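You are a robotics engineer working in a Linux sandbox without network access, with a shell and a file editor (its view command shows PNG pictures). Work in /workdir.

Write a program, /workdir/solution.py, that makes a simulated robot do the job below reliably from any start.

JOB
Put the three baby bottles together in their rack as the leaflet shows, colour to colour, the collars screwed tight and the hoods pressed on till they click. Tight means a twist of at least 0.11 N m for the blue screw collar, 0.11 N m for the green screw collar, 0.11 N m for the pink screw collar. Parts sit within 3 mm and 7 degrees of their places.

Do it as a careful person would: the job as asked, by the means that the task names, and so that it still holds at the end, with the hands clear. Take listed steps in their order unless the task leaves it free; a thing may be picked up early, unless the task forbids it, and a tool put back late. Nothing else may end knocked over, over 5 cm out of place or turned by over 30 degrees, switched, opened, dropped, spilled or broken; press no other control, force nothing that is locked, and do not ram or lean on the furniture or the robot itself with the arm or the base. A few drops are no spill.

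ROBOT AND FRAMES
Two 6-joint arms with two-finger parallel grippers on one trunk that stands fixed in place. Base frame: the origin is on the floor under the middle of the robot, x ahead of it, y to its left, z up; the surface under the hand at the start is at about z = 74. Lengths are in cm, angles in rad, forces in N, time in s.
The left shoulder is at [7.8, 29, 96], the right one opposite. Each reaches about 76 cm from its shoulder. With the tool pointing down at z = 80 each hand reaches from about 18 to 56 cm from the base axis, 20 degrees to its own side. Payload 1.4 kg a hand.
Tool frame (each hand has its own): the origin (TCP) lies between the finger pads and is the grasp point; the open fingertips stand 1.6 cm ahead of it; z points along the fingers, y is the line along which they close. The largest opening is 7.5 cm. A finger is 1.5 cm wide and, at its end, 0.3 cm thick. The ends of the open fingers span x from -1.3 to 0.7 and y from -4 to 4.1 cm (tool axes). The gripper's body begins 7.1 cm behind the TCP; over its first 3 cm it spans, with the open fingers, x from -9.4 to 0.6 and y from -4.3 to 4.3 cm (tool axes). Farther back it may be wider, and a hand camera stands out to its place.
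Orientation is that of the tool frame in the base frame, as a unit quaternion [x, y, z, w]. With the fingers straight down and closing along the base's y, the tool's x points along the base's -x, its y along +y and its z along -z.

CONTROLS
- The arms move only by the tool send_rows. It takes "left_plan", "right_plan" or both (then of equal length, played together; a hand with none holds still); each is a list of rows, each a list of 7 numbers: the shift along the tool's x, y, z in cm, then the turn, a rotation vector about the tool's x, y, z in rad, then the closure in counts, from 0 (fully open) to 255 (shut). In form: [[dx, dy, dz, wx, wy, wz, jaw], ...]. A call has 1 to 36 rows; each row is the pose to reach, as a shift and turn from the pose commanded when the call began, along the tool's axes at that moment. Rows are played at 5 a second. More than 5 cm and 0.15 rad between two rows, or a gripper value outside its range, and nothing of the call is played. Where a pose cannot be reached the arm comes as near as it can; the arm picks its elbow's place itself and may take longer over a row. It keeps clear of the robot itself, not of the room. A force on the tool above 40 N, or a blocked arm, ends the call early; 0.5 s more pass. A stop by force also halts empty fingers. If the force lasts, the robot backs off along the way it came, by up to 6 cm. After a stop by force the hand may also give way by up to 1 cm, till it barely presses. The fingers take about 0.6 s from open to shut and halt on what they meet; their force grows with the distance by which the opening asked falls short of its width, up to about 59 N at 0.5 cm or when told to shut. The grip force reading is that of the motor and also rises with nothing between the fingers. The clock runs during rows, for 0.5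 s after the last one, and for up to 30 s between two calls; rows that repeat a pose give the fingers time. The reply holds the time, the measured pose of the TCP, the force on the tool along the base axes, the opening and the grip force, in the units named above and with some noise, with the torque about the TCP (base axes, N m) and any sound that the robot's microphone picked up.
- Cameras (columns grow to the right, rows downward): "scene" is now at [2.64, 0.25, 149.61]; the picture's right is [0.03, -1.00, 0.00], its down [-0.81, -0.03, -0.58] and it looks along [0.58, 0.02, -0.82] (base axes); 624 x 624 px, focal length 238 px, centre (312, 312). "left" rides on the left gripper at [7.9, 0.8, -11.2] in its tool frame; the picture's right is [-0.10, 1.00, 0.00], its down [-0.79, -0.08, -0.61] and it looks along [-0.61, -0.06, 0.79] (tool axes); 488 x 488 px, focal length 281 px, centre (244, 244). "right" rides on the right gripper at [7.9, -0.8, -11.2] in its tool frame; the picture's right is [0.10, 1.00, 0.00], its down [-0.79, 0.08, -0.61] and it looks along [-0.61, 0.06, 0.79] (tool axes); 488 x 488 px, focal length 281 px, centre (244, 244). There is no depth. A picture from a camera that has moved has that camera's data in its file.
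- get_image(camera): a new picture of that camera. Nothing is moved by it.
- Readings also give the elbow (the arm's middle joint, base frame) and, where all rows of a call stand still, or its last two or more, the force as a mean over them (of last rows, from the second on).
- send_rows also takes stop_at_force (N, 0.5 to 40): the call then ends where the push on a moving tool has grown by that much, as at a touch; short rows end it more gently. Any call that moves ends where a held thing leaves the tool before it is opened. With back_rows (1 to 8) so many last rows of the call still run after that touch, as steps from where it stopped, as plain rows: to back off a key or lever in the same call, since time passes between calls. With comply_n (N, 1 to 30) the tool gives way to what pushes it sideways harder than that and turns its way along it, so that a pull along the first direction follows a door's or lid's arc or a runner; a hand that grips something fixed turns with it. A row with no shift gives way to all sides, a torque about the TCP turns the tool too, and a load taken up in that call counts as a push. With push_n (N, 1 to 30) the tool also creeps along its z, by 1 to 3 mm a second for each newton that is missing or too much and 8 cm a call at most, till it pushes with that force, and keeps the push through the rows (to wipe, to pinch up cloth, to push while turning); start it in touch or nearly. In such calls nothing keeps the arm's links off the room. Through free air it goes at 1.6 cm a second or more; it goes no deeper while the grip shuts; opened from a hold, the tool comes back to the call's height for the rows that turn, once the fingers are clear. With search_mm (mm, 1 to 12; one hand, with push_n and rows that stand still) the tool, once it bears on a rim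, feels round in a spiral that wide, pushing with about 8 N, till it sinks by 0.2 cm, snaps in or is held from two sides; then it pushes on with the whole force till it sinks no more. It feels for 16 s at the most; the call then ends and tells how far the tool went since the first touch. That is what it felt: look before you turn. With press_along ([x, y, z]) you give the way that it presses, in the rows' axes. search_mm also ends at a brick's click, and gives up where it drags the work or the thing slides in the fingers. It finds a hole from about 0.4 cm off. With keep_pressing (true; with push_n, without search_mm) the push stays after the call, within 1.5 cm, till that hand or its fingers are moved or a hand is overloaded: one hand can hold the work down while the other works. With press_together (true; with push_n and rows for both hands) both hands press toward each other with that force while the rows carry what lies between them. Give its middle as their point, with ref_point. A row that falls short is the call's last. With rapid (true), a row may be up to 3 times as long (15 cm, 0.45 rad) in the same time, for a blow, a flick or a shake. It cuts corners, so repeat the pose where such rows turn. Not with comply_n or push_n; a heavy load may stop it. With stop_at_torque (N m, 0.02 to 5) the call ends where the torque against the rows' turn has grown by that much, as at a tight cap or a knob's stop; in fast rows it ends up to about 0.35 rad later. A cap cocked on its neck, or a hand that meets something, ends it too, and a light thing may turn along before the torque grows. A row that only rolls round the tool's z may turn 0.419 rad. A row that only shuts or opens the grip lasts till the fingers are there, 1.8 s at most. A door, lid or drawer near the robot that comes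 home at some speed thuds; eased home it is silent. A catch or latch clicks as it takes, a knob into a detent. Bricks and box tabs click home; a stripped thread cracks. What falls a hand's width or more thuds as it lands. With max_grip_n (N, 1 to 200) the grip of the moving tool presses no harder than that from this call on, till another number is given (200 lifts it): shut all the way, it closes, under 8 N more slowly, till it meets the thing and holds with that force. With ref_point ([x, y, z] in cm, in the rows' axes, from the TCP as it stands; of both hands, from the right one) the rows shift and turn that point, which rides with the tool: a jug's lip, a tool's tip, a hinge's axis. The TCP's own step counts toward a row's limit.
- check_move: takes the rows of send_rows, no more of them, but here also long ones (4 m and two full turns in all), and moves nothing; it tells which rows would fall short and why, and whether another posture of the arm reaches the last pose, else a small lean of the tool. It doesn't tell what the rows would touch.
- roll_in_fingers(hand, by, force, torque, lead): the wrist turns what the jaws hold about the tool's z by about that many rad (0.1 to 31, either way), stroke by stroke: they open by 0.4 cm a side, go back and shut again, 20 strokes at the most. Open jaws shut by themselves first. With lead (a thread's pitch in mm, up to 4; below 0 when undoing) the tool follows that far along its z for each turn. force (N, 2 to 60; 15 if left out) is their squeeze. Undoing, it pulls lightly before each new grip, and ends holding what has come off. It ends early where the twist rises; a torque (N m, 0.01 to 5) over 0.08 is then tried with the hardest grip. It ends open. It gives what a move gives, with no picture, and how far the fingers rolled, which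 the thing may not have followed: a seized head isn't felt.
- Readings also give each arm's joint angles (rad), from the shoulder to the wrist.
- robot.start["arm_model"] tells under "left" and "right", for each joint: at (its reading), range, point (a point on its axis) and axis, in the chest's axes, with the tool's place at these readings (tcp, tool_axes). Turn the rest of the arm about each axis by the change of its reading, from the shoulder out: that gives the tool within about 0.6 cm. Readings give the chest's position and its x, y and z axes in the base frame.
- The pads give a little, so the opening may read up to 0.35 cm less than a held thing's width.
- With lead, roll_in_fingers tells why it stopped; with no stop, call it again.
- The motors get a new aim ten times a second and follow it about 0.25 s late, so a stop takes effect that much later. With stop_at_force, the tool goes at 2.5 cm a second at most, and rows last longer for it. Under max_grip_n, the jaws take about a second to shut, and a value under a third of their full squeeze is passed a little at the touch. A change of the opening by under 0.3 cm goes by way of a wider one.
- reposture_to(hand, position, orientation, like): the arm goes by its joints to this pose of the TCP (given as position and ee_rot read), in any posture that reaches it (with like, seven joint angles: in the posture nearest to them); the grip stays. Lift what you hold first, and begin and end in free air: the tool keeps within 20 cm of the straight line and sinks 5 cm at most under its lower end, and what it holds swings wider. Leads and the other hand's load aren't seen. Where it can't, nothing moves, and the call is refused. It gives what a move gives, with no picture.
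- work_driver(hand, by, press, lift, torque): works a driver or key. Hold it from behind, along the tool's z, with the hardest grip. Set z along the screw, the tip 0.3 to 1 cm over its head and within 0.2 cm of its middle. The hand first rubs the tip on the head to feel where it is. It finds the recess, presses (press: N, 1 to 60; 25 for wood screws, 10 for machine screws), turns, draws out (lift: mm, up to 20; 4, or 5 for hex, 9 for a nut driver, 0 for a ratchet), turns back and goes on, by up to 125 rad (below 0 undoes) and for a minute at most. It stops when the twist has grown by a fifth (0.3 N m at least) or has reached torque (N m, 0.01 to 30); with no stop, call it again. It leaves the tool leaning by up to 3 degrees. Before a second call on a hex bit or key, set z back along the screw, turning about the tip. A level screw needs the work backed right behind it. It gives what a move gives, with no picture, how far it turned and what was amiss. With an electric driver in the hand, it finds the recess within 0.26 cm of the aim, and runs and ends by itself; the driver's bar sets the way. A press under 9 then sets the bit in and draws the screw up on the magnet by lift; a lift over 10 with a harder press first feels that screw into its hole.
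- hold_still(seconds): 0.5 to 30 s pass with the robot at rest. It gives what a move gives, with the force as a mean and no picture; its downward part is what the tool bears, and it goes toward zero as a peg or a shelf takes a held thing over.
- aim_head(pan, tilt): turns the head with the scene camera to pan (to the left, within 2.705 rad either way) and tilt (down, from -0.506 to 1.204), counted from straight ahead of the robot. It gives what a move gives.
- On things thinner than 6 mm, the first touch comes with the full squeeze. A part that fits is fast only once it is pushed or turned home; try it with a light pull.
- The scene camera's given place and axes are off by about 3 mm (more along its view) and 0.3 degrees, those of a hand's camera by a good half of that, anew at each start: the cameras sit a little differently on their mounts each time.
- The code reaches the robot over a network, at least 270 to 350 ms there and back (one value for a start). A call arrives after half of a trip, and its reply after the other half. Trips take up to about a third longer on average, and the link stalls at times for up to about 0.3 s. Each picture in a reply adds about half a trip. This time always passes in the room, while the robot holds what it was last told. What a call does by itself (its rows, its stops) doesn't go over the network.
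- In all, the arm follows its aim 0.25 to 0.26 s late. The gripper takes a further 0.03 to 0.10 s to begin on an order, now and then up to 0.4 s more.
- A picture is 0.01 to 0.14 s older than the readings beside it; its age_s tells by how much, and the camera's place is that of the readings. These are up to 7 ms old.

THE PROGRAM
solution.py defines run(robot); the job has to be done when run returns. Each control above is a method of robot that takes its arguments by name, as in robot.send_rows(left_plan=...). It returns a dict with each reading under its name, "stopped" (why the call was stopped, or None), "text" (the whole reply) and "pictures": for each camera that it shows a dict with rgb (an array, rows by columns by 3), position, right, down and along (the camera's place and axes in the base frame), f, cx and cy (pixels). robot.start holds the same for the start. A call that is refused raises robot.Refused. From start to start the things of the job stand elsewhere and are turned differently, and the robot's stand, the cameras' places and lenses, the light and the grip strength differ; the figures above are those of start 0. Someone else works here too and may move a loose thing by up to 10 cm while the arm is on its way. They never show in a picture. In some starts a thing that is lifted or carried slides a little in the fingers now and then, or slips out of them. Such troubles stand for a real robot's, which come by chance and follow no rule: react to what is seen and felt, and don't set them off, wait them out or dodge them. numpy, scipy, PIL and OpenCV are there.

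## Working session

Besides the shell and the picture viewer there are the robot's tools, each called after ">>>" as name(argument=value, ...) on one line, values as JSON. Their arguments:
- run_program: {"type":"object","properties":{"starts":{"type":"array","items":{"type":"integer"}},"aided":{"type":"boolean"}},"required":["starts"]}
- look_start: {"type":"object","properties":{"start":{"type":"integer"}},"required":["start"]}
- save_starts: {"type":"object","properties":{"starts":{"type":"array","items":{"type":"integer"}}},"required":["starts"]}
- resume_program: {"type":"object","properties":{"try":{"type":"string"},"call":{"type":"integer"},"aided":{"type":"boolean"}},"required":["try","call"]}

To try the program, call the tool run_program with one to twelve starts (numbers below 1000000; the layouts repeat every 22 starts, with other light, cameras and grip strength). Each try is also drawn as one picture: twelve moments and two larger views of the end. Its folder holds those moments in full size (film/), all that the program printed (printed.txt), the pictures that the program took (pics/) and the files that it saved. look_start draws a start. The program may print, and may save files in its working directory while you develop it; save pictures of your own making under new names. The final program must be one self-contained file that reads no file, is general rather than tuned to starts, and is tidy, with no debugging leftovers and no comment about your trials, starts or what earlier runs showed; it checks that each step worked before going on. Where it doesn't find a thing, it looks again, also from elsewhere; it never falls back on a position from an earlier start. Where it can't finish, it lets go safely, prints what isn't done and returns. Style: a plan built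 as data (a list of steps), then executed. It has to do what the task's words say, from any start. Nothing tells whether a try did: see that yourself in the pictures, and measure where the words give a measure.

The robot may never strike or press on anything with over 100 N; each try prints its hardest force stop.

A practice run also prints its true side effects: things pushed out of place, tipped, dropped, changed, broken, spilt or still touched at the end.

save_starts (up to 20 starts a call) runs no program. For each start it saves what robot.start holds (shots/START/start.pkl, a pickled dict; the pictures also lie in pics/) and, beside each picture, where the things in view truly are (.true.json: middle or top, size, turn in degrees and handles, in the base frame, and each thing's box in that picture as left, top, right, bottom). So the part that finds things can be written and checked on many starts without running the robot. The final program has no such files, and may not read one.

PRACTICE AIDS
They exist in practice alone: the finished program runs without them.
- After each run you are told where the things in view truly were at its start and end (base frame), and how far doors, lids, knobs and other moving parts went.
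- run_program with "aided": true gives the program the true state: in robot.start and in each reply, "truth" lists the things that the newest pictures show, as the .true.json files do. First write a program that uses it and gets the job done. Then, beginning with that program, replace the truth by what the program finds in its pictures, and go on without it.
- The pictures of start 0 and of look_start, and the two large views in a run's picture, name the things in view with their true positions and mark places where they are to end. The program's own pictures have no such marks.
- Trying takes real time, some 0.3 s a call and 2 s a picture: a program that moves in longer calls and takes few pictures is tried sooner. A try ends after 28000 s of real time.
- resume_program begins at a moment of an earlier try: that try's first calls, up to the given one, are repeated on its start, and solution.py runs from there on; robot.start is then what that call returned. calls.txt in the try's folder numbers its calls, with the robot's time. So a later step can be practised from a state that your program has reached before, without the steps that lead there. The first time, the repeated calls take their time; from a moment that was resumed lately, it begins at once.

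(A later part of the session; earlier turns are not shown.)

```bash
cd /workdir; cat src/80_job.py
```

```text
# ---------------------------------------------------------------------------
# The skills: finding, picking, putting, screwing and pressing, each with its check.
# ---------------------------------------------------------------------------

PARTS = Counter([(kind, colour if kind in ("bottle", "collar", "hood") else None)
                 for kind in ("collar", "hood", "insert", "bottle", "teat", "tube") for colour in COLOURS])

# What each part rests on, and how high above the foot of that.
SEATS = {"tube": ("bottle", 2.0), "insert": ("tube", 8.07), "teat": ("tube", 7.97), "collar": ("bottle", 9.3), "hood": ("collar", 1.95)}
THREAD_DEPTH = 0.65

# Rounds of pictures by either hand: a point (from the rack, toward the hand's own side), distance, lean and side.
ROUNDS = [
    [(-7, 10, 40, 0, 0), (-18, 24, 34, -10, 0), (-8, 42, 40, 0, 0), (20, 40, 40, 10, 0), (8, 22, 38, 20, 0), (0, 10, 42, 50, 25)],
    [(-16, 12, 30, 0, 0), (-14, 44, 30, 0, -30), (12, 48, 30, 20, -30), (22, 34, 30, 40, 30), (10, 8, 30, 35, 0)],
]
CLOSE_LOOKS = [(34, 5, 0), (30, 30, 35), (30, 30, -35)]

# The rim that a part has to pass: its height over the seat, the leeway there, the height below which the part is in,
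# and that below which it cannot fall off; if it sticks there it is let go, since pulling would lift the bottle.
Rim = namedtuple("Rim", "height leeway passed caught", defaults=[0])
RIMS = {"bottle": Rim(2.0, 0.3, 1.62), "tube": Rim(2.2, 0.5, 2.7), "insert": Rim(0.85, 0.16, 0.45),
        "teat": Rim(1.8, 0.2, 0.45), "collar": Rim(1.8, 0.25, 0.35), "hood": Rim(0.7, 0.2, 0.42, 1.6)}
DIPS, WRIGGLE_PRESS = 8, 2

# How well a part has to show in its seat to count as there; the clear ones show faintly.
PROOFS = {"bottle": 0.3, "tube": 0.15, "insert": 0.45, "teat": 0.42, "collar": 0.4, "hood": 0.42}

# How far from a shoulder the squat parts can be gripped, and how they are dragged from farther away.
FARTHEST = {"collar": 69.0, "hood": 69.5}
FINGERTIP = np.array([0, 0, 1.6])
DRAG, DRAG_PRESS, NEAREST_DRAG = 6.0, 3, 50

# Spreads of a pose (cm and rad) after what may have happened to it.
SURVEYED = np.array([0.45, 0.45, 0.12, 0.07, 0.07, 0.07])
NUDGED = np.array([0.25, 0.25, 0.05, 0.04, 0.04, 0.05])
LET_GO = np.array([0.14, 0.14, 0.2, 0.015, 0.015, 0.001])
COCKED = np.array([0.3, 0.3, 0.5, 0.2, 0.2, 0.001])
SEATED = np.array([0.1, 0.1, 0.02, 0.004, 0.004, 0.001])
PINCHED = np.array([0.12, 0.1, 0.12, 0.035, 0.025, 0.035])
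CARRIED = np.array([0.02, 0.015, 0.02, 0.005, 0.005, 0.005])
SLID = np.array([0.4, 0.1, 0.4, 0.06, 0.17, 0.06])

GRIPS = {"bottle": 40, "tube": 22, "insert": 35, "teat": 35, "collar": 40, "hood": 35}
SCREW_GRIP, SCREW_PRESS, TIGHT_TWIST = 45, 16, 0.25
HOOD_PRESSES = (8, 14, 20, 26)


def change(a, b, height):
    """How far the point at this height on the axis lies apart in two poses, and how far the axes are turned."""
    return norm(pos(a @ shift(0, 0, height)) - pos(b @ shift(0, 0, height))), angle_between(a[:3, 2], b[:3, 2])


class Job:
    def __init__(self, robot):
        self.robot, self.world = robot, World(robot)
        self.stacks = {colour: {} for colour in COLOURS}
        self.last_seen, self.approached = None, set()

    # Finding.

    def survey(self):
        world = self.world
        for arm in world.arms:
            world.park(arm)
        for pan, tilt in ((0, 1.0), (0.25, 0.85), (-0.25, 0.85)):
            self.robot.aim_head(pan=pan, tilt=tilt)
            if world.furnish(world.view()):
                return self.search()
        raise Trouble("the rack is not to be seen")

    def loose(self):
        return [thing for thing in self.world.things if thing.kind in SHAPES and not thing.seated and not thing.holder]

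    def missing(self):
        return PARTS - Counter((thing.kind, thing.colour) for thing in self.world.things)

    def search(self):
        """Look for the parts that are missing or turn out to have moved: first where one was last seen, then all over the table."""
        world, rack, views = self.world, pos(self.world.rack.local), []
        tours = [[(arm, rack + [x, y * arm.side, 0], far, lean, turn * arm.side) for arm in world.arms for x, y, far, lean, turn in looks]
                 for looks in ROUNDS]
        areas = [world.spots(0.6)] * len(tours)
        if self.last_seen is not None:
            spot = self.last_seen * [1, 1, 0] + TABLE * UP
            tours.insert(0, [(world.nearer_arm(spot), spot, *look) for look in CLOSE_LOOKS])
            areas.insert(0, areas[0][norm(areas[0] - spot) < norm(areas[0] - spot).min() + 16])
        self.last_seen = None
        for tour, area in zip(tours, areas):
            expected, found = Counter(), Counter()
            with world.wary(height=SHAPES["bottle"].height):
                scene = world.view()
                for arm, *look in tour:
                    world.park(arm.partner)
                    if fit := world.peer(arm, *look):
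                        views = views[-15:] + [fit.view]
                        expected.update(fit.count)
                        found.update({thing: count * fit.support[thing] for thing, count in fit.count.items()})
            for thing in self.loose():
                if expected[thing] > 25 and found[thing] < 0.4 * expected[thing]:
                    world.things.remove(thing)
            finder = Finder([scene] + views, world.furniture, world.things, area)
            for (kind, colour), count in self.missing().items():
                for thing in finder.find(kind, colour, count, 0.36 if tour is tours[-1] else 0.42):
                    world.add(thing, world.leeway(thing, SURVEYED))
            if not self.missing():
                return

    def forget(self, thing, trouble):
        self.last_seen = thing.middle()
        if thing.holder:
            thing.holder.held = None
        self.world.things.remove(thing)
        raise Trouble(f"the {thing} {trouble}")

    def finder_round(self, thing, views, radius):
        steps = np.arange(-radius, radius + 0.1, 0.5)
        return Finder(views, self.world.furniture, [other for other in self.world.things if other is not thing and not other.holder],
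                      thing.middle() + grid(steps, steps, [0]))

    def relocate(self, thing, pose):
        """Put a part at a new pose, spun about its axis as it was before, so that a planned grip stays near."""
        old = inv(pose) @ thing.local
        thing.local = pose @ rot(2, np.arctan2(old[1, 0] - old[0, 1], old[0, 0] + old[1, 1]))
        self.world.estimate.reset(thing, thing.scatter(self.world.leeway(thing, NUDGED)))

    def support(self, thing, pose, view):
        """The share of its edges that a picture shows, if a part is near this pose."""
        self.relocate(thing, pose)
        fit = self.world.align(view, thing)
        fit.nudge(-fit.total)
        return fit.support[thing]

    def inspect(self, thing):
        """From one side it is hard to tell whether a part lies, stands or stands on its head: make it out from three."""
        world, arm = self.world, self.world.nearer_arm(thing.middle())
        world.park(arm.partner)
        thing.inspections += 1
        if views := [fit.view for turn in (-45, 0, 45) if (fit := world.peer(arm, thing.middle(), 21, 35, turn))]:
            for match in self.finder_round(thing, views, 2.5).find(thing.kind, thing.colour, 1, 0.42):
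                self.relocate(thing, match.local)
            if abs(thing.local[2, 2]) > 0.9:
                poses = thing.local, thing.local @ thing.shape.flip
                self.relocate(thing, max(poses, key=lambda pose: sum(self.support(thing, pose, view) for view in views)))

    def seek(self, thing, view, radius, least):
        """Move a thing to a clearly better match within radius, if there is one. Returns the score where it then lies."""
        finder = self.finder_round(thing, [view], radius)
        for match in finder.find(thing.kind, thing.colour, 1, max(least, finder.score(thing, [view]) + 0.02 + 0.05 * thing.inspections)):
            apart, turned = change(thing.local, match.local, thing.shape.height / 2)
            if apart > 0.8 or (turned < rad(150) and (apart > 0.4 or turned > rad(10))):
                self.relocate(thing, match.local)
            finder.known.remove(match)
        return finder.score(thing, [view])

    def confirm(self, arm, thing):
        """Look at a loose part from close by: do it and its neighbours lie as expected?"""
        world = self.world
        before = {other: other.local for other in self.loose()}
        fit = world.look(arm, thing, world.leeway(thing, NUDGED), either_way=thing.inspections < 2)
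        if fit.support[thing] < 0.85 and self.seek(thing, fit.view, 2, 0.36) < 0.33 and self.seek(thing, fit.view, 13, 0.45) < 0.33:
            self.forget(thing, "is not where it was")
        for other in before:
            if other is not thing and fit.count[other] > 20 and fit.support[other] < 0.35:
                self.seek(other, fit.view, 13, 0.5)
        apart, turned = change(before[thing], thing.local, thing.shape.height / 2)
        thing.surprises = 0 if apart < 1 and turned < rad(10) else thing.surprises + 1
        if thing.surprises > 4:
            self.forget(thing, "looks different each time")
        if turned > rad(35):
            self.inspect(thing)
        return not thing.surprises and all(norm(pos(pose) - pos(other.local)) < 2 for other, pose in before.items())

    # Taking a part to its seat.

    def seat_of(self, kind, colour):
        if kind == "bottle":
            return shift(pos(self.world.rack.local @ shift(0, (1 - COLOURS.index(colour)) * RING_PITCH, PLATE.height)))
        under, height = SEATS[kind]
        stack = self.stacks[colour]
        top = [part for part in stack.values() if part.kind != kind][-1]
        return shift(*(stack[under].middle() + top.middle())[:2] / 2, stack[under].local[2, 3] + height)

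    def sits(self, thing, colour, above=0.4):
        """Whether a part stands on its seat, or at most so far above it."""
        miss = thing.point(thing.shape.ball[0]) - pos(self.seat_of(thing.kind, colour)) - thing.shape.ball[0] * UP
        return norm(miss[:2]) < 0.7 and -0.8 < miss[2] < above and angle_between(thing.pose()[:3, 2], UP) < rad(8 + 2 * above)

    def planner(self, thing, colour):
        return Planner(self.world, thing, self.seat_of(thing.kind, colour), list(self.stacks[colour].values()))

    def part_for(self, kind, colour):
        """The part that goes to this seat; like parts are shared out so that their ways are easy."""
        def candidates():
            return [thing for thing in self.world.things if thing.kind == kind and thing.colour in (None, colour) and not thing.seated]

        if not candidates() or self.last_seen is not None:
            self.search()
        things = candidates()
        if not things:
            raise Trouble(f"no {kind} was found for the {colour} bottle")
        if len(things) == 1:
            return things[0]
        seats = [colour] + [other for other in COLOURS if other != colour and kind not in self.stacks[other] and SEATS[kind][0] in self.stacks[other]]
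        costs = [[min(self.planner(thing, seat).cheapest()[0], 15) for thing in things] for seat in seats[:len(things)]]
        return things[linear_sum_assignment(np.multiply(costs, [[1.1]] + [[1]] * (len(costs) - 1)))[1][0]]

    def fallen_in(self, kind, colour):
        """The part that was lost on its way into this seat, if it has dropped into it or lies cocked on it."""
        world, seat, own = self.world, self.seat_of(kind, colour), colour if (kind, colour) in PARTS else None
        if (kind, colour) in self.approached and self.missing()[kind, own]:
            self.approached.remove((kind, colour))
            arm, last_seen, self.last_seen = world.nearer_arm(pos(seat)), self.last_seen, None
            world.park(arm.partner)
            thing = world.add(Thing(kind, seat, own), LET_GO)
            with suppress(Trouble):
                self.check_seat(arm, thing, colour, lost=True)
                return thing
            self.last_seen = last_seen

    def seat(self, kind, colour):
        thing = self.fallen_in(kind, colour) or self.part_for(kind, colour)
        if not thing.holder and abs(angle_between(thing.pose()[:3, 2], UP) - rad(STANCES[kind][0][0])) > rad(30):
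            self.inspect(thing)
        for _ in range(15):
            if thing.seated:
                return
            far = 0 if thing.holder else norm((thing.middle() - self.world.nearer_arm(thing.middle()).base)[:2])
            leg = far < FARTHEST.get(kind, np.inf) and self.planner(thing, colour).first_leg()
            if not leg and far < NEAREST_DRAG:
                raise Trouble(f"no grip takes the {thing} to its seat")
            if not leg:
                self.draw_near(thing)
            elif not thing.holder:
                self.pick(thing, leg)
            elif not leg.final:
                self.set_down(thing, leg)
            else:
                self.set_in(thing, leg, colour)
        raise Trouble(f"the {thing} does not get to its seat")

    def put_aside(self, thing):
        for _ in range(6):
            leg = Planner(self.world, thing).first_leg()
            if not leg:
                break
            if not thing.holder:
                self.pick(thing, leg)
            elif self.set_down(thing, leg):
                return
        raise Trouble(f"the {thing} does not get to a free spot")

    def secure(self, kind, colour):
        """Move the parts that could roll over the table's edge farther in, before anything stirs them."""
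        for thing in [thing for thing in self.loose() if thing.kind == kind]:
            ball = inv(self.world.rack.local) @ thing.pose() @ shift(0, 0, thing.shape.ball[0])
            if ball[0, 3] < FRONT_EDGE + 2.5 and abs(ball[2, 2]) < 0.8:
                with self.world.wary(berth=0.25):
                    self.put_aside(thing)

    def draw_near(self, thing):
        """Drag a part toward the robot with shut fingertips that bear on the far side of its top."""
        world, arm = self.world, self.world.nearer_arm(thing.middle())
        out = unit((thing.middle() - arm.base) * [1, 1, 0])

        def goal(choice, back=0, height=0):
            share, lean, spin, roll = choice.T
            points = apply(thing.pose(), np.vstack([thing.shape.rims, thing.shape.skin]))
            crown = points[points[:, 2] > points[:, 2].max() - 0.7]
            top = np.r_[(crown.min(0) + crown.max(0))[:2] / 2, crown[:, 2].max() + 0.3 + height]
            return (shift(top + np.multiply.outer(share * ((crown - top) @ out).max() - back, out)) @ rot(2, np.arctan2(out[1], out[0]) + spin)
                    @ rot(1, np.pi - lean) @ rot(2, roll) @ shift(-FINGERTIP))

        def choose(rolls):
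            choices = grid(np.linspace(0.2, 1.15, 15), rad(np.arange(35, 82, 3)), rad(np.arange(-8, 9, 4)), rolls)
            q, margin = arm.solve(np.array([goal(choices), goal(choices, DRAG), goal(choices, 0, 2.5), goal(choices, 1, 3.5)]))
            able = margin.min(0) > 0.03
            if not able.any():
                raise Trouble(f"the {thing} is out of reach")
            return choices[able][(hindrance(world, arm, q[:, able], 0, [thing]) + choices[able, :2] @ [-4.5, 3]).argmin()]

        choice = choose(rad([-90, 90]))
        world.park(arm.partner)
        world.travel(arm, goal(choice, 1, 3.5), 0)
        if not self.confirm(arm, thing):
            return
        choice = choose(choice[3:])
        arm.follow(arm.straight(goal(choice, 0, 1.5)))
        arm.settle(goal(choice, 0, 1.5), 0.25, 0.6, 2)
        world.look(arm, thing, world.leeway(thing, 0.2 * NUDGED))
        arm.dip(FINGERTIP, [1.5, 2.0])
        arm.sweep(arm.solve(np.array([goal(choice, back) for back in np.linspace(0, DRAG, 13)]))[0], DRAG_PRESS)
        arm.relax()
        arm.withdraw(4 * UP)
        thing.local = shift(-0.7 * DRAG * out) @ thing.local
        world.look(arm, thing, world.leeway(thing, np.r_[2, 2, NUDGED[2:]]))
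        self.confirm(arm, thing)

    def spread_for(self, arm, tools, width, ignore):
        """An opening that leaves the fingers room both to the part and to its neighbours."""
        q = arm.solve(np.array(tools)[:, None])[0]
        return min(np.minimum(OPEN, opening(width) + np.array([0, 0.35, 0.7])),
                   key=lambda spread: hindrance(self.world, arm, q, spread, ignore)[0] + 2 * crowding((spread - width) / 2))

    def pick(self, thing, leg):
        world, arm = self.world, leg.arm

        def goal(back=np.inf):
            tool = thing.pose() @ leg.grip
            way = approach(tool, apply(thing.pose(), thing.shape.rims))
            return shift(way * min(1, back / norm(way))) @ tool

        world.park(arm.partner)
        world.travel(arm, goal(), self.spread_for(arm, [goal(0), goal(1.5), goal(3)], leg.width, [thing]))
        if not self.confirm(arm, thing):
            return
        arm.follow(arm.straight(goal(1.2)))
        before = thing.local
        if world.look(arm, thing, world.leeway(thing, 0.2 * NUDGED)).support[thing] < 0.3 or change(before, thing.local, leg.grip[2, 3])[0] > 0.8:
            return arm.withdraw(pos(goal()) - pos(arm.tool()))
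        arm.follow(arm.straight(goal(0), 0.5), free=False)
        arm.settle(goal(0), 0.15, 0.12, 2, free=False)
        arm.close(GRIPS[thing.kind])
        if not leg.width - 0.42 < arm.width < leg.width + 0.5:
            arm.open(opening(max(leg.width, arm.width)))
            arm.withdraw(pos(goal()) - pos(arm.tool()))
            self.forget(thing, "was missed by the fingers")
        world.attach(arm, thing, PINCHED)
        arm.doubt = leg.doubt
        arm.withdraw(LIFT * UP)
        self.check_hold(arm, fresh=True)

    def check_hold(self, arm, before=None, fresh=False):
        """See that the part is still between the fingers, and how it sits there; whether that is as before."""
        thing = arm.held
        before = thing.local if before is None else before
        if arm.width < max(0.3, 0.45 * arm.gripped):
            self.forget(thing, "slipped out of the fingers")
        for _ in range(2):
            if self.world.look(arm, thing, CARRIED, (SLID, 2.5 * SLID), either_way=fresh).support[thing] > 0.4:
                apart, turned = change(before, thing.local, thing.shape.height / 2)
                return apart < 0.5 and turned < rad(7)
        raise Trouble(f"the {thing} cannot be made out in the fingers")

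    def release(self, arm, pose, spread):
        """Let go of a part that will come to rest at pose, and lift the hand clear of it."""
        thing = arm.held
        arm.open(self.spread_for(arm, [arm.tool()], arm.width + 0.1, [other for other in self.world.things if other.seated and
                                                                      norm((other.middle() - thing.middle())[:2]) < 2]))
        self.world.detach(arm, pose, spread)
        arm.withdraw((apply(pose, thing.shape.rims)[:, 2].max() + 3.2 - arm.tool()[2, 3]) * UP)

    def set_down(self, thing, leg):
        world, arm = self.world, leg.arm
        world.travel(arm, shift(LIFT * UP) @ leg.target @ inv(thing.local))
        if self.check_hold(arm):
            arm.follow(arm.straight(shift(leg.fall * UP) @ leg.target @ inv(thing.local), 0.7), free=False)
            self.release(arm, leg.rest, world.leeway(Thing(thing.kind, leg.rest), NUDGED))
        return not thing.holder

    def set_in(self, thing, leg, colour):
        """Lower a part into its seat and let go; it stays held if it has slid in the fingers."""
        world, arm, planned = self.world, leg.arm, thing.local
        first, *others = STATIONS[thing.kind]

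        def goal(back, height):
            return over_seat(self.seat_of(thing.kind, colour) @ leg.target @ inv(thing.local), back, height)

        self.approached.add((thing.kind, colour))
        world.travel(arm, goal(*first))
        arm.work = thing
        for station in others:
            if not self.check_hold(arm, planned):
                return
            arm.follow(arm.straight(goal(*station), 1.5))
        if self.enter(thing, leg, colour, goal):
            self.release(arm, self.seat_of(thing.kind, colour), LET_GO)
            return self.check_seat(arm, thing, colour)
        arm.withdraw(first[1] * UP)
        if self.check_hold(arm, planned):
            raise Trouble(f"the {thing} does not go into its seat")

    def check_seat(self, arm, thing, colour, lost=False):
        """See that a part is in its seat, in case of doubt from other sides; one that lies cocked there stays loose."""
        world, seat, least = self.world, self.seat_of(thing.kind, colour), max(PROOFS[thing.kind], 0.34 * lost)
        for turn in (None, 30, -30)[lost:]:
            if turn:
                thing.local = seat
                world.estimate.reset(thing, thing.scatter(LET_GO))
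                world.peer(arm, thing.middle(), 20, 45, turn)
            fit = world.look(arm, thing, 0 * LET_GO, (COCKED, 2 * COCKED))
            seen = fit.support[thing] > 0.3 and self.finder_round(thing, [fit.view], 0).score(thing, [fit.view]) > least
            aslant = turn or angle_between(fit.view.eye - thing.middle(), UP) > rad(30)
            if thing.clicked or (seen and aslant and self.sits(thing, colour)):
                self.stacks[colour][thing.kind] = thing
                return self.fasten(thing, seat[2, 3])
        if not seen:
            self.forget(thing, "did not stay in its seat")

    def enter(self, thing, leg, colour, goal):
        """Dip a part where the opening is likeliest, wriggle it while that gets it deeper, and begin anew after a miss; whether to let it go."""
        arm, rim, hover, planned = leg.arm, RIMS[thing.kind], STATIONS[thing.kind][-1][1], thing.local
        sight = unit(arm.tool()[:2, :3] @ SIGHT)
        spots = grid(*[np.linspace(-1, 1, 35)] * 2)
        odds = (1 + (spots @ sight / 0.4) ** 2 + (spots @ (sight[::-1] * [1, -1]) / 0.2) ** 2) ** -3
        takes = np.exp(-(norm(spots - spots[:, None]) / rim.leeway) ** 2)

        def offset():
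            return thing.point(0) - pos(self.seat_of(thing.kind, colour))

        def caught():
            return 0 < offset()[2] < rim.caught and norm(offset()[:2]) < 1.2

        self.check_hold(arm)
        for misses in range(DIPS):
            aim, (way, turn) = np.r_[spots[(takes @ odds).argmax()], 0], arm.arc(pos(thing.local))
            for _ in range(2):
                before = offset()
                arm.settle(shift(aim + way * (hover - rim.height)) @ goal(0, rim.height), 0.45 * rim.leeway, 0.35, 5, pos(thing.local), way)
                if norm(offset() - before) < 0.6:
                    break
                self.check_hold(arm)
            tried, lowest = offset() - way * (offset()[2] - rim.height), max(leg.fall, rim.height - 0.8) - 0.2
            arm.dip(pos(thing.local), offset()[2] - np.linspace(rim.height + 0.15, lowest, 3 if rim.height - lowest > 0.7 else 2))
            height = np.inf
            while True:
                steady = self.check_hold(arm, planned)
                if thing.clicked or self.sits(thing, colour, max(rim.passed, leg.fall + 0.25)):
                    if steady and offset()[2] > leg.fall + 0.4:
                        arm.follow(arm.straight(shift(tried * [1, 1, 0]) @ goal(0, leg.fall + 0.1), 0.5), free=False)
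                    return True
                if not steady:
                    return caught()
                if offset()[2] > height - 0.25 or norm(offset()[:2]) > 0.8:
                    break
                height = offset()[2]
                arm.wriggle(shift(aim if height > rim.height - 0.3 else 0 * aim) @ goal(0, max(height - 1.2, leg.fall)), WRIGGLE_PRESS)
            if misses >= 2 and caught():
                return True
            odds *= 1 - 0.8 * takes[norm(spots - tried[:2]).argmin()]
            arm.follow(arm.q + np.outer([0.6, 1], turn) * (hover - offset()[2]), rest=0)
        return False

    def fasten(self, thing, height):
        thing.local, thing.seated = shift(*thing.point(thing.shape.ball[0])[:2], height), True
        self.world.estimate.reset(thing, thing.scatter(SEATED))

    # Working on a seated part.

    def stance_at(self, colour, kind, grips, width, spans):
        """The easiest of these grips on a seated part, with an arm and a run of spins that turns clockwise."""
        world, stack, choices = self.world, self.stacks[colour], []
        for arm in world.arms:
            for grip in grips:
                q, costs = effort(arm, shift(pos(stack[kind].local) + np.outer([0, 5], UP))[:, None] @ rot(2, SPINS) @ grip)
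                costs += hindrance(world, arm, q, width, list(stack.values()))
                for span in spans:
                    runs = np.arange(len(SPINS))[:, None] - np.arange(span)
                    worth = costs[runs].max(1) + costs[runs].mean(1) + 100 / span
                    choices.append((worth.min(), arm, grip, runs[worth.argmin()] * SPINS[1]))
        cost, arm, grip, spins = min(choices, key=lambda choice: choice[0])
        if np.isinf(cost):
            raise Trouble(f"no hand gets at the {colour} {kind}")
        world.park(arm.partner)
        return arm, grip, spins

    def screw(self, kind, colour):
        """Turn the collar stroke by stroke, pressing so that the bottle stays put, till it is down and twice resists."""
        world, collar, spread = self.world, self.stacks[colour][kind], 6.8
        arm, grip, spins = self.stance_at(colour, kind, pinch_pose(1.45, 0.7, rad(np.arange(0, 49, 8))), spread, (10, 13, 16, 19, 22))

        def goal(spin, height=0):
            return shift(pos(collar.local) + height * UP) @ rot(2, spin) @ grip

        world.travel(arm, goal(spins[0], 5), spread)
        world.look(arm)
        arm.follow(arm.straight(goal(spins[0])))
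        firm, home = 0, self.seat_of(kind, colour)[2, 3] - THREAD_DEPTH
        for _ in range(int(2 * np.pi * 4.5 / (spins[0] - spins[-1]))):
            if firm >= 2:
                arm.follow(arm.straight(goal(spins[0], 5)))
                world.look(arm, collar, [0.03, 0.03, 0.3, 0.005, 0.005, 0])
                if collar.local[2, 3] < home + 0.05 + 0.1 * min(firm, 5):
                    self.fasten(collar, home)
                    return arm.withdraw(2 * UP)
                arm.follow(arm.straight(goal(spins[0])))
            world.look(arm, collar, [0.03, 0.03, 0.15, 0.005, 0.005, 0])
            arm.settle(goal(spins[0]), 0.15, 0.25, 2)
            arm.close(SCREW_GRIP)
            if abs(arm.width - 2 * collar.shape.radius) > 0.6:
                raise Trouble(f"the fingers missed the {collar}")
            arm.sweep(arm.solve(goal(spins))[0], SCREW_PRESS)
            firm = firm + 1 if arm.torque[2] > TIGHT_TWIST else 0
            arm.relax()
            arm.open(spread)
            arm.follow(arm.solve(goal(spins[::-1]))[0])
        raise Trouble(f"the {collar} does not come tight")

    def press(self, kind, colour):
        """Push on the top of the hood with shut fingertips, harder and harder, till it clicks; one that lies cocked is seated anew."""
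        if kind not in self.stacks[colour]:
            self.seat(kind, colour)
        world, hood = self.world, self.stacks[colour][kind]
        if hood.clicked:
            return
        grips = pinch_pose(hood.shape.height, 1.6, rad(np.arange(0, 49, 8))) @ shift(-0.5, 0, 0)
        arm, grip, (spin,) = self.stance_at(colour, kind, grips, 0, (1,))

        def goal(height):
            return shift(pos(hood.local) + height * UP) @ rot(2, spin) @ grip

        world.travel(arm, goal(4), 0)
        arm.work = hood
        world.look(arm)
        arm.follow(arm.straight(goal(1.3)))
        arm.settle(goal(1.3), 0.15, 0.3, 2)
        arm.follow(arm.straight(goal(0), 0.4), free=False)
        q, last = arm.solve(goal(-0.2))[0], 0
        for force in HOOD_PRESSES:
            if not hood.clicked:
                arm.follow([q] * 4, np.outer(np.linspace(last, force, 5)[1:], arm.load(q, -UP)), free=False)
                last = force
        arm.withdraw(4 * UP)
        if not hood.clicked:
            self.stacks[colour].pop(kind).seated = False
            self.check_seat(arm, hood, colour, lost=True)
            raise Trouble(f"the {hood} does not click home")

    def let_go(self, arm):
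        """Lower a part by feel onto a free patch of the table, and open the fingers there."""
        world, spots = self.world, self.world.spots(3, margin=-4)
        out = spots - arm.base
        (q,), costs = effort(arm, shift(spots + 3 * UP)[None] @ rot(2, np.arctan2(out[:, 1], out[:, 0])) @ rot(1, np.pi - 0.3))
        low = q[(costs - 2 * world.clearances(arm, q, OPEN)[:, 1:].min(1, initial=FAR)).argmin()]
        world.park(arm.partner)
        world.travel(arm, low - 0.3 * SHOULDER)
        arm.dip(np.zeros(3), np.arange(1, arm.tool()[2, 3] - TABLE - 2.2, 0.8))
        arm.open(OPEN)
        self.last_seen = pos(arm.tool())
        world.things.remove(arm.held)
        arm.held = None
        arm.withdraw(10 * UP)

    def free_hands(self):
        """After trouble: set down what is still held, open the fingers and lift the hands off the work."""
        for arm in self.world.arms:
            if arm.held:
                with suppress(Trouble):
                    arm.close(GRIPS[arm.held.kind])
                    self.check_hold(arm)
                    self.put_aside(arm.held)
            if arm.held:
                self.let_go(arm)
            elif arm.tool()[2, 3] < TABLE + 20:
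                if arm.jaw == 255:
                    arm.open(opening(arm.width))
                arm.withdraw(5 * UP)

    def finish(self):
        for arm in self.world.arms:
            self.world.park(arm)
```

```bash
cd /workdir; ps aux | grep python | head; cat tmp/plall.sh; cat tmp/pl_after.txt; cat src/90_run.py; cat src/70_planner.py
```

```text
agent     5875  0.0  0.0   4320  2620 ?        S    13:25   0:00 grep python
python3 build.py; (python3 tmp/pl.py $(seq 0 2 21) > tmp/a.txt 2>&1 & python3 tmp/pl.py $(seq 1 2 21) > tmp/b.txt 2>&1; wait); cat tmp/a.txt tmp/b.txt | paste -sd' ' | sed 's/ \([0-9]\+\)    \([0-9]\+s\)/\n\1 \2/g; s/    / | /g'
# ---------------------------------------------------------------------------
# The plan, in the leaflet's order, and its execution.
# ---------------------------------------------------------------------------

Step = namedtuple("Step", "skill kind colour")
LAYERS = [("seat", "bottle"), ("seat", "tube"), ("seat", "insert"), ("seat", "teat"),
          ("seat", "collar"), ("screw", "collar"), ("seat", "hood"), ("press", "hood")]
PLAN = [Step("secure", "tube", None)] + [Step(skill, kind, colour) for skill, kind in LAYERS for colour in COLOURS]
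ATTEMPTS = 6


def attempt(job, skill, *arguments):
    """Carry out one skill; returns what went wrong, or None."""
    try:
        getattr(job, skill)(*arguments)
    except (Trouble, job.robot.Refused) as trouble:
        return trouble


def execute(job, plan):
    """Work through the plan; a step that fails twice is put off till the end of its layer. Returns the steps not done."""
    waiting, failures, undone = list(plan), Counter(), []
    while waiting:
        step = waiting.pop(0)
        if any(other.colour == step.colour for other in undone):
            undone.append(step)
        elif trouble := attempt(job, *step):
            print(f"{step.skill} {step.kind} ({step.colour}): {trouble}")
            failures[step] += 1
            for arm in job.world.arms:
                arm.mishaps.append(arm.q)
            if attempt(job, "free_hands"):
                attempt(job, "free_hands")
            if failures[step] == ATTEMPTS:
                undone.append(step)
            else:
                waiting.insert(0 if failures[step] % 2 else sum(other[:2] == step[:2] for other in waiting), step)
        else:
            for arm in job.world.arms:
                arm.mishaps.clear()
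    return undone


def run(robot):
    job = Job(robot)
    trouble = attempt(job, "survey")
    if trouble:
        print(f"survey: {trouble}")
    undone = execute(job, PLAN) if job.world.furniture else PLAN
    attempt(job, "finish")
    for step in undone:
        print(f"not done: {step.skill} {step.kind} ({step.colour})")
# ---------------------------------------------------------------------------
# Choosing how to take a part to its seat: at once, or by way of free spots where it is gripped anew.
# ---------------------------------------------------------------------------

# Where a part may be pinched: a height on its axis, how far ahead of the TCP that point lies, the width there and a cost.
PINCHES = {
    "bottle": [(6.4, 0.3, 5.1, 0), (9.3, 0.7, 4.2, 0.6), (2.5, 0.3, 5.08, 1.5)],
    "tube": [(7.8, 0.5, 4.02, 0), (7.8, 1.0, 4.02, 0.6), (7.8, 1.3, 4.02, 2), (4.2, 0.7, 0.82, 1.4), (4.2, 0.95, 0.82, 2.2), (4.55, 1.1, 0.82, 2.8),
             (4.2, 1.3, 0.82, 5), (2.4, 1.05, 0.82, 4.5)],
    "insert": [(1.62, 1.05, 2.22, 0), (1.8, 1.2, 2.22, 2), (1.1, 1.05, 2.22, 0.3), (-0.05, 1.05, 1.8, 1.5)],
    "teat": [(1.7, 0.8, 3.14, 0), (2.2, 1.2, 3.14, 1.5), (4.1, 1.2, 1.15, 3)],
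    "collar": [(1.45, 0.7, 5.06, 0), (0.8, 0.7, 5.06, 0.5), (2.0, 1.3, 5.06, 2), (2.6, 1.6, 4.28, 4)],
    "hood": [(2.4, 0.4, 4.93, 0), (3.3, 1.3, 4.85, 2), (3.3, 1.9, 4.8, 4)],
}

# The cost of a pinch that lets the hand's camera look along the part's axis: a smooth, clear part shows its tilt only from the side.
END_ON_COSTS = {"hood": 6.0}
SIGHT = unit(np.array([-7.9, 0, 11.2]))
LEANS = rad(np.sort(np.r_[np.arange(-174, 181, 6), 57, 63]))
SPINS = rad(np.arange(0, 360, 7.5))
PAD = np.array([p for p in grid(np.linspace(-5.4, 0.6, 61), [0], np.linspace(-3.5, 1.6, 35)) if p[0] > 0.92 * p[2] - 2.08])

# Where the hand halts and looks on the way to a seat (back from it, above it), and from how high a part may be let fall into it.
STATIONS = {
    "bottle": [(0, 5.0), (0, 2.9)],
    "tube": [(6, 10.5), (0, 9.6), (0, 3.6)],
    "insert": [(0, 3.6), (0, 1.7)],
    "teat": [(0, 4.4), (0, 2.5)],
    "collar": [(0, 7.5), (0, 2.5)],
    "hood": [(0, 6.4), (0, 1.6)],
}
FALLS = {"bottle": 0, "tube": 2.2, "insert": 0.3, "teat": 0.3, "collar": 0, "hood": 0}
RELAY_COST, TOUCHING, SPARE, LIFT = 3.0, 0.12, 1.2, 4.0

Leg = namedtuple("Leg", "arm grip width doubt target rest fall final")


def crowding(gaps):
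    return np.where(gaps < TOUCHING, np.inf, 3 * np.maximum(1.2 - gaps, 0) ** 2)


def opening(width):
    return np.minimum(OPEN, width + SPARE)


def pinch_pose(height, ahead, lean):
    return shift(0, 0, height) @ rot(1, np.pi - lean) @ shift(0, 0, -ahead)


def approach(tools, points):
    """The shifts by which each tool pose is drawn back, between its own z and straight up, till it is clear of the points."""
    x, z = tools[..., :3, 0], tools[..., :3, 2]
    way = unit(x * x[..., 2:] + z * (z[..., 2:] - 1))
    return way * (3.5 + (way @ points.T).max(-1) - (way * pos(tools)).sum(-1))[..., None]


def over_seat(tools, back, height):
    return shift(height * UP - back * unit(tools[..., :3, 2] * [1, 1, 0])) @ tools


def effort(arm, tools):
    """Postures for a stack of rows of tool poses, and what each column of them costs, obstacles aside; those that just failed cost more."""
    q, margin = arm.solve(tools)
    margin, tilt = margin.min(0), np.arccos(-tools[0, :, 2, 2].clip(-1, 1))
    cost = 60 * np.maximum(0.25 - margin, 0) ** 2 + 0.5 * tilt ** 2 + 0.1 * (q[0, :, 4:] ** 2).sum(1) + 4 * tools[0, :, 2, 1] ** 2
    cost += 4 * np.maximum(1.1 - q[0, :, 2], 0) ** 2 + sum(3 * np.exp(-(norm(q - mishap).min(0) / 0.3) ** 2) for mishap in arm.mishaps)
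    return q, np.where(margin > 0.04, cost, np.inf)


def hindrance(world, arm, q, width, ignore):
    """What the obstacles add to the cost of each column of postures."""
    gaps = world.clearances(arm, q.reshape(-1, 6), width, ignore=ignore).reshape(q.shape[:2] + (-1,)).min(0)
    return crowding(gaps[:, 1:]).sum(1) + np.where(gaps[:, 0] < TOUCHING, np.inf, 0)


class Holds:
    """The ways to pinch a part, each the tool's pose on it but for a spin about its axis; a held part's own comes last."""

    def __init__(self, thing, slapdash=False):
        shape, count = thing.shape, len(LEANS)
        height, ahead, self.widths, self.costs = np.repeat(PINCHES[thing.kind], count, 0).T
        self.poses = pinch_pose(height, ahead, np.resize(LEANS, len(height)))
        misfit = abs(2 * shape.breadth(apply(self.poses, PAD)).max(1) - self.widths)
        body = (shape.distance(apply(self.poses, HAND_SPHERES[:, :3])) - HAND_SPHERES[:, 3]).min(1)
        end_on = END_ON_COSTS.get(thing.kind, 0) * np.maximum((self.poses[:, 2, :3] @ SIGHT) ** 2 - 0.25, 0)
        self.costs = np.where((misfit < 0.16) & (body > 0.6), self.costs + end_on, np.inf)
        if thing.holder:
            thing.local = thing.local @ rot(2, -np.arctan2(thing.local[1, 0], thing.local[1, 1]))
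            self.own = len(self.poses) + abs(LEANS).argmin()
            self.poses = np.vstack([self.poses, shift(shape.middle) @ rot(1, LEANS) @ shift(-shape.middle) @ inv(thing.local)])
            self.widths = np.r_[self.widths, np.full(count, thing.holder.width + 0.1)]
            self.costs = np.r_[self.costs, np.where(LEANS == 0, thing.holder.doubt, np.inf)]
        # A squat part may be set down somewhat tilted; the tool then stands as for a neighbouring lean.
        index = np.arange(len(self.poses))[:, None]
        most = 7 if slapdash else 3 if shape.height < 6 else 1
        steps = np.arange(-most, most + 1)
        self.tilted = index - index % count + (index + steps) % count
        self.tilt_costs = 0.2 * steps ** 2


class Site:
    """A pose that a part has or might be given, and what each hold costs there: first a bound, then in full."""

    def __init__(self, planner, pose, toll=np.inf, falls=None):
        self.planner, self.pose, self.toll, self.falls = planner, pose, toll, falls
        self.points = apply(pose, planner.thing.shape.rims[::3])
        holds, world = planner.holds, planner.world
        tools = pose @ rot(2, SPINS) @ holds.poses[:, None]
        self.bounds = np.full((2,) + tools.shape[:2], np.inf)
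        useful = np.isfinite(holds.costs[holds.tilted]).any(1) if falls is None else np.isfinite(holds.costs + falls)
        hold, spin = np.nonzero(useful[:, None] & (tools[..., 2, 2] < 0.25) & (abs(tools[..., 2, 1]) < 0.8))
        for k, arm in enumerate(world.arms):
            poses = self.stages(tools[hold, spin], hold)[[0, -1]]
            spread = np.outer(opening(holds.widths[hold]) / 2, np.sign(arm.extremes[:, 1]) * (arm.extremes[:, 2] > 0))
            tips = apply(poses[0], arm.extremes[:, :3] + spread[..., None] * [0, 1, 0])
            gap = (tips[..., 2] - arm.extremes[:, 3] - floor_under(tips, world.furniture)).min(1)
            able = (gap > TOUCHING) & (backward(arm.base, poses[0])[1] > -0.2)
            if able.any():
                self.bounds[k, hold[able], spin[able]] = effort(arm, poses[:, able])[1] + crowding(gap[able] + 0.3)
        if falls is not None:
            self.bounds += (holds.costs + falls)[:, None]
        self.costs, self.spins = self.bounds.min(2), {}
        self.price_putting()

    def stages(self, tools, hold):
        """The tool's poses on the way in and out, the lowest first."""
        if self.falls is None:
            back = approach(tools, self.points)
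            return shift(np.array([0 * back, 0.2 * back, 0.5 * back, LIFT * UP + 0 * back, back])) @ tools
        heights = [(0, self.falls[hold, None]), (0, 1.5 + self.falls[hold, None])] + STATIONS[self.planner.thing.kind][::-1]
        return np.array([over_seat(tools, back, height) for back, height in heights])

    def price_putting(self):
        holds = self.planner.holds
        self.put_costs = self.toll + (self.costs if self.falls is not None else (self.costs[:, holds.tilted] + holds.tilt_costs).min(2))

    def examine(self, k, hold):
        """The full cost of one hold by one arm."""
        if (k, hold) not in self.spins:
            planner, spins = self.planner, np.flatnonzero(np.isfinite(self.bounds[k, hold]))
            arm, ignore = planner.world.arms[k], [planner.thing] + planner.stack * (self.falls is not None)
            q = arm.solve(self.stages(self.pose @ rot(2, SPINS[spins]) @ planner.holds.poses[hold], np.full(len(spins), hold)))[0]
            costs = self.bounds[k, hold, spins] + hindrance(planner.world, arm, q, opening(planner.holds.widths[hold]), ignore)
            self.costs[k, hold], self.spins[k, hold] = costs.min(), SPINS[spins[costs.argmin()]]
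            self.price_putting()
        return self.costs[k, hold]


class Planner:
    """Finds the cheapest chain of grips that takes a thing to its seat on a stack or, given none, to any free spot."""

    def __init__(self, world, thing, seat=None, stack=()):
        self.world, self.thing, self.seat, self.stack, self.holds = world, thing, seat, list(stack), Holds(thing, seat is None and thing.holder)
        if not thing.holder:
            thing.local = along(pos(thing.local), thing.local[:3, 2])
        self.sites = [Site(self, thing.pose())] + ([] if seat is None else [Site(self, seat, 0, self.falls())])
        if thing.holder:
            start, own = self.sites[0], (world.arms.index(thing.holder), self.holds.own)
            start.costs[:] = np.inf
            start.costs[own] = start.spins[own] = 0

    def falls(self):
        """From how high each hold has to let the thing fall, so that the hand stays off the stack."""
        limit, holds = FALLS[self.thing.kind], self.holds
        fingers = apply(holds.poses @ shift(0, holds.widths / 2, 0), FINGER_POINTS)
        hand = np.concatenate([fingers, apply(holds.poses, self.world.arms[0].spheres[:, :3])], 1)
        radii = np.r_[np.zeros(len(FINGER_POINTS)), self.world.arms[0].spheres[:, 3] + 0.4]
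        falls, clear = np.full(len(hand), np.inf), np.ones(len(hand), bool)
        for height in np.r_[np.arange(limit + 2, limit, -0.25), np.linspace(limit, 0, 1 + int(limit / 0.1))]:
            for other in self.stack:
                clear &= (other.distance(apply(shift(0, 0, height) @ self.seat, hand)) - radii).min(1) > TOUCHING
            falls[clear & (height <= limit)] = height
        return falls

    def add_relays(self):
        """For each way in which the thing could be laid down, add a few level spots with room round them."""
        world, thing, shape = self.world, self.thing, self.thing.shape
        spots = world.spots(1.5, margin=-4)
        others = KDTree(np.vstack([apply(other.pose() @ piece.offset, piece.shape.skin)[:, :2] for other in world.things
                                    if other is not thing for piece in other.pieces if isinstance(piece.shape, Lathe)]))
        wishes = np.vstack([pos(world.rack.local) + grid([-12], [0, 13, -13, 30, -30], [0]), pos(world.rack.local) + grid([4], [30, -30], [0]),
                            thing.middle()])
        stands = thing.pose()[2, 2] > 0.8 and thing.kind != "tube" and not thing.holder
        for tilt, odds in STANCES[thing.kind]:
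            if (tilt == 180 and not (thing.holder and shape.height < 3)) or (tilt and stands):
                continue
            for heading in rad(np.arange(0, 360 if 0 < tilt < 180 else 1, 30)):
                attitude = rot(2, heading) @ rot(1, rad(tilt)) @ shift(-shape.middle)
                foot = spots[:, None] + apply(attitude, shape.skin[::1 + len(shape.skin) // 70]) * [1.15, 1.15, 0]
                level = np.flatnonzero(np.ptp(floor_under(foot, world.furniture), axis=1) == 0)
                room = np.minimum(others.query(foot[level, :, :2])[0], world.leaflet.distance(foot[level])).min(1)
                worth = np.where(room > 1.5, np.minimum(room, 7), -np.inf) - 0.3 * norm(spots[level] - wishes[:, None])
                for best in set(worth.argmax(1)) if np.isfinite(worth).any() else ():
                    self.sites.append(Site(self, rested(shape, shift(spots[level[best]]) @ attitude, world.furniture), RELAY_COST + 50 * odds))

    def shortest(self):
        """The chain that is cheapest by what is known so far, as (site, arm, hold, next site) for each leg."""
        take, put = np.array([site.costs for site in self.sites]) + self.holds.costs, np.array([site.put_costs for site in self.sites])
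        ends = np.arange(len(take)) > 0 if self.seat is None else np.arange(len(take)) == 1
        onward, rounds = np.where(ends, 0, np.inf), []
        for _ in range(4 if (~ends).sum() > 1 else 1):
            after = put + onward[:, None, None]
            rounds.append((take + after.min(0), after))
            onward = np.where(ends, 0, rounds[-1][0].min((1, 2)))
        site, chain = 0, []
        for total, after in rounds[::-1]:
            if not ends[site]:
                k, hold = np.unravel_index(total[site].argmin(), total[site].shape)
                chain.append((self.sites[site], k, hold, self.sites[site := after[:, k, hold].argmin()]))
        return onward[0], chain

    def price(self, site, k, hold, goal):
        """The full cost of a leg, and the leg as it would be carried out."""
        holds, final = self.holds, goal.falls is not None
        tilt = len(holds.tilt_costs) // 2 if final else (goal.costs[k, holds.tilted[hold]] + holds.tilt_costs).argmin()
        last = holds.tilted[hold, tilt]
        cost = site.examine(k, hold) + holds.costs[hold] + goal.toll + goal.examine(k, last) + holds.tilt_costs[tilt]
        target = rot(2, goal.spins[k, last]) @ holds.poses[last] @ inv(holds.poses[hold])
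        return cost, Leg(self.world.arms[k], rot(2, site.spins[k, hold]) @ holds.poses[hold], holds.widths[hold], holds.costs[hold],
                         target if final else rested(self.thing.shape, goal.pose @ target, self.world.furniture), goal.pose,
                         goal.falls[hold] if final else 0.05, final)

    def cheapest(self):
        """The cost and the legs of a chain that is as good as the best."""
        best = np.inf, []
        while True:
            bound, chain = self.shortest()
            if bound >= best[0] * 0.93 - 0.2:
                return best
            costs, legs = zip(*[self.price(*link) for link in chain])
            if sum(costs) < best[0]:
                best = sum(costs), legs

    def first_leg(self):
        cost, legs = self.cheapest()
        if cost > 7:
            self.add_relays()
            cost, legs = self.cheapest()
        return legs[0] if legs else None
```

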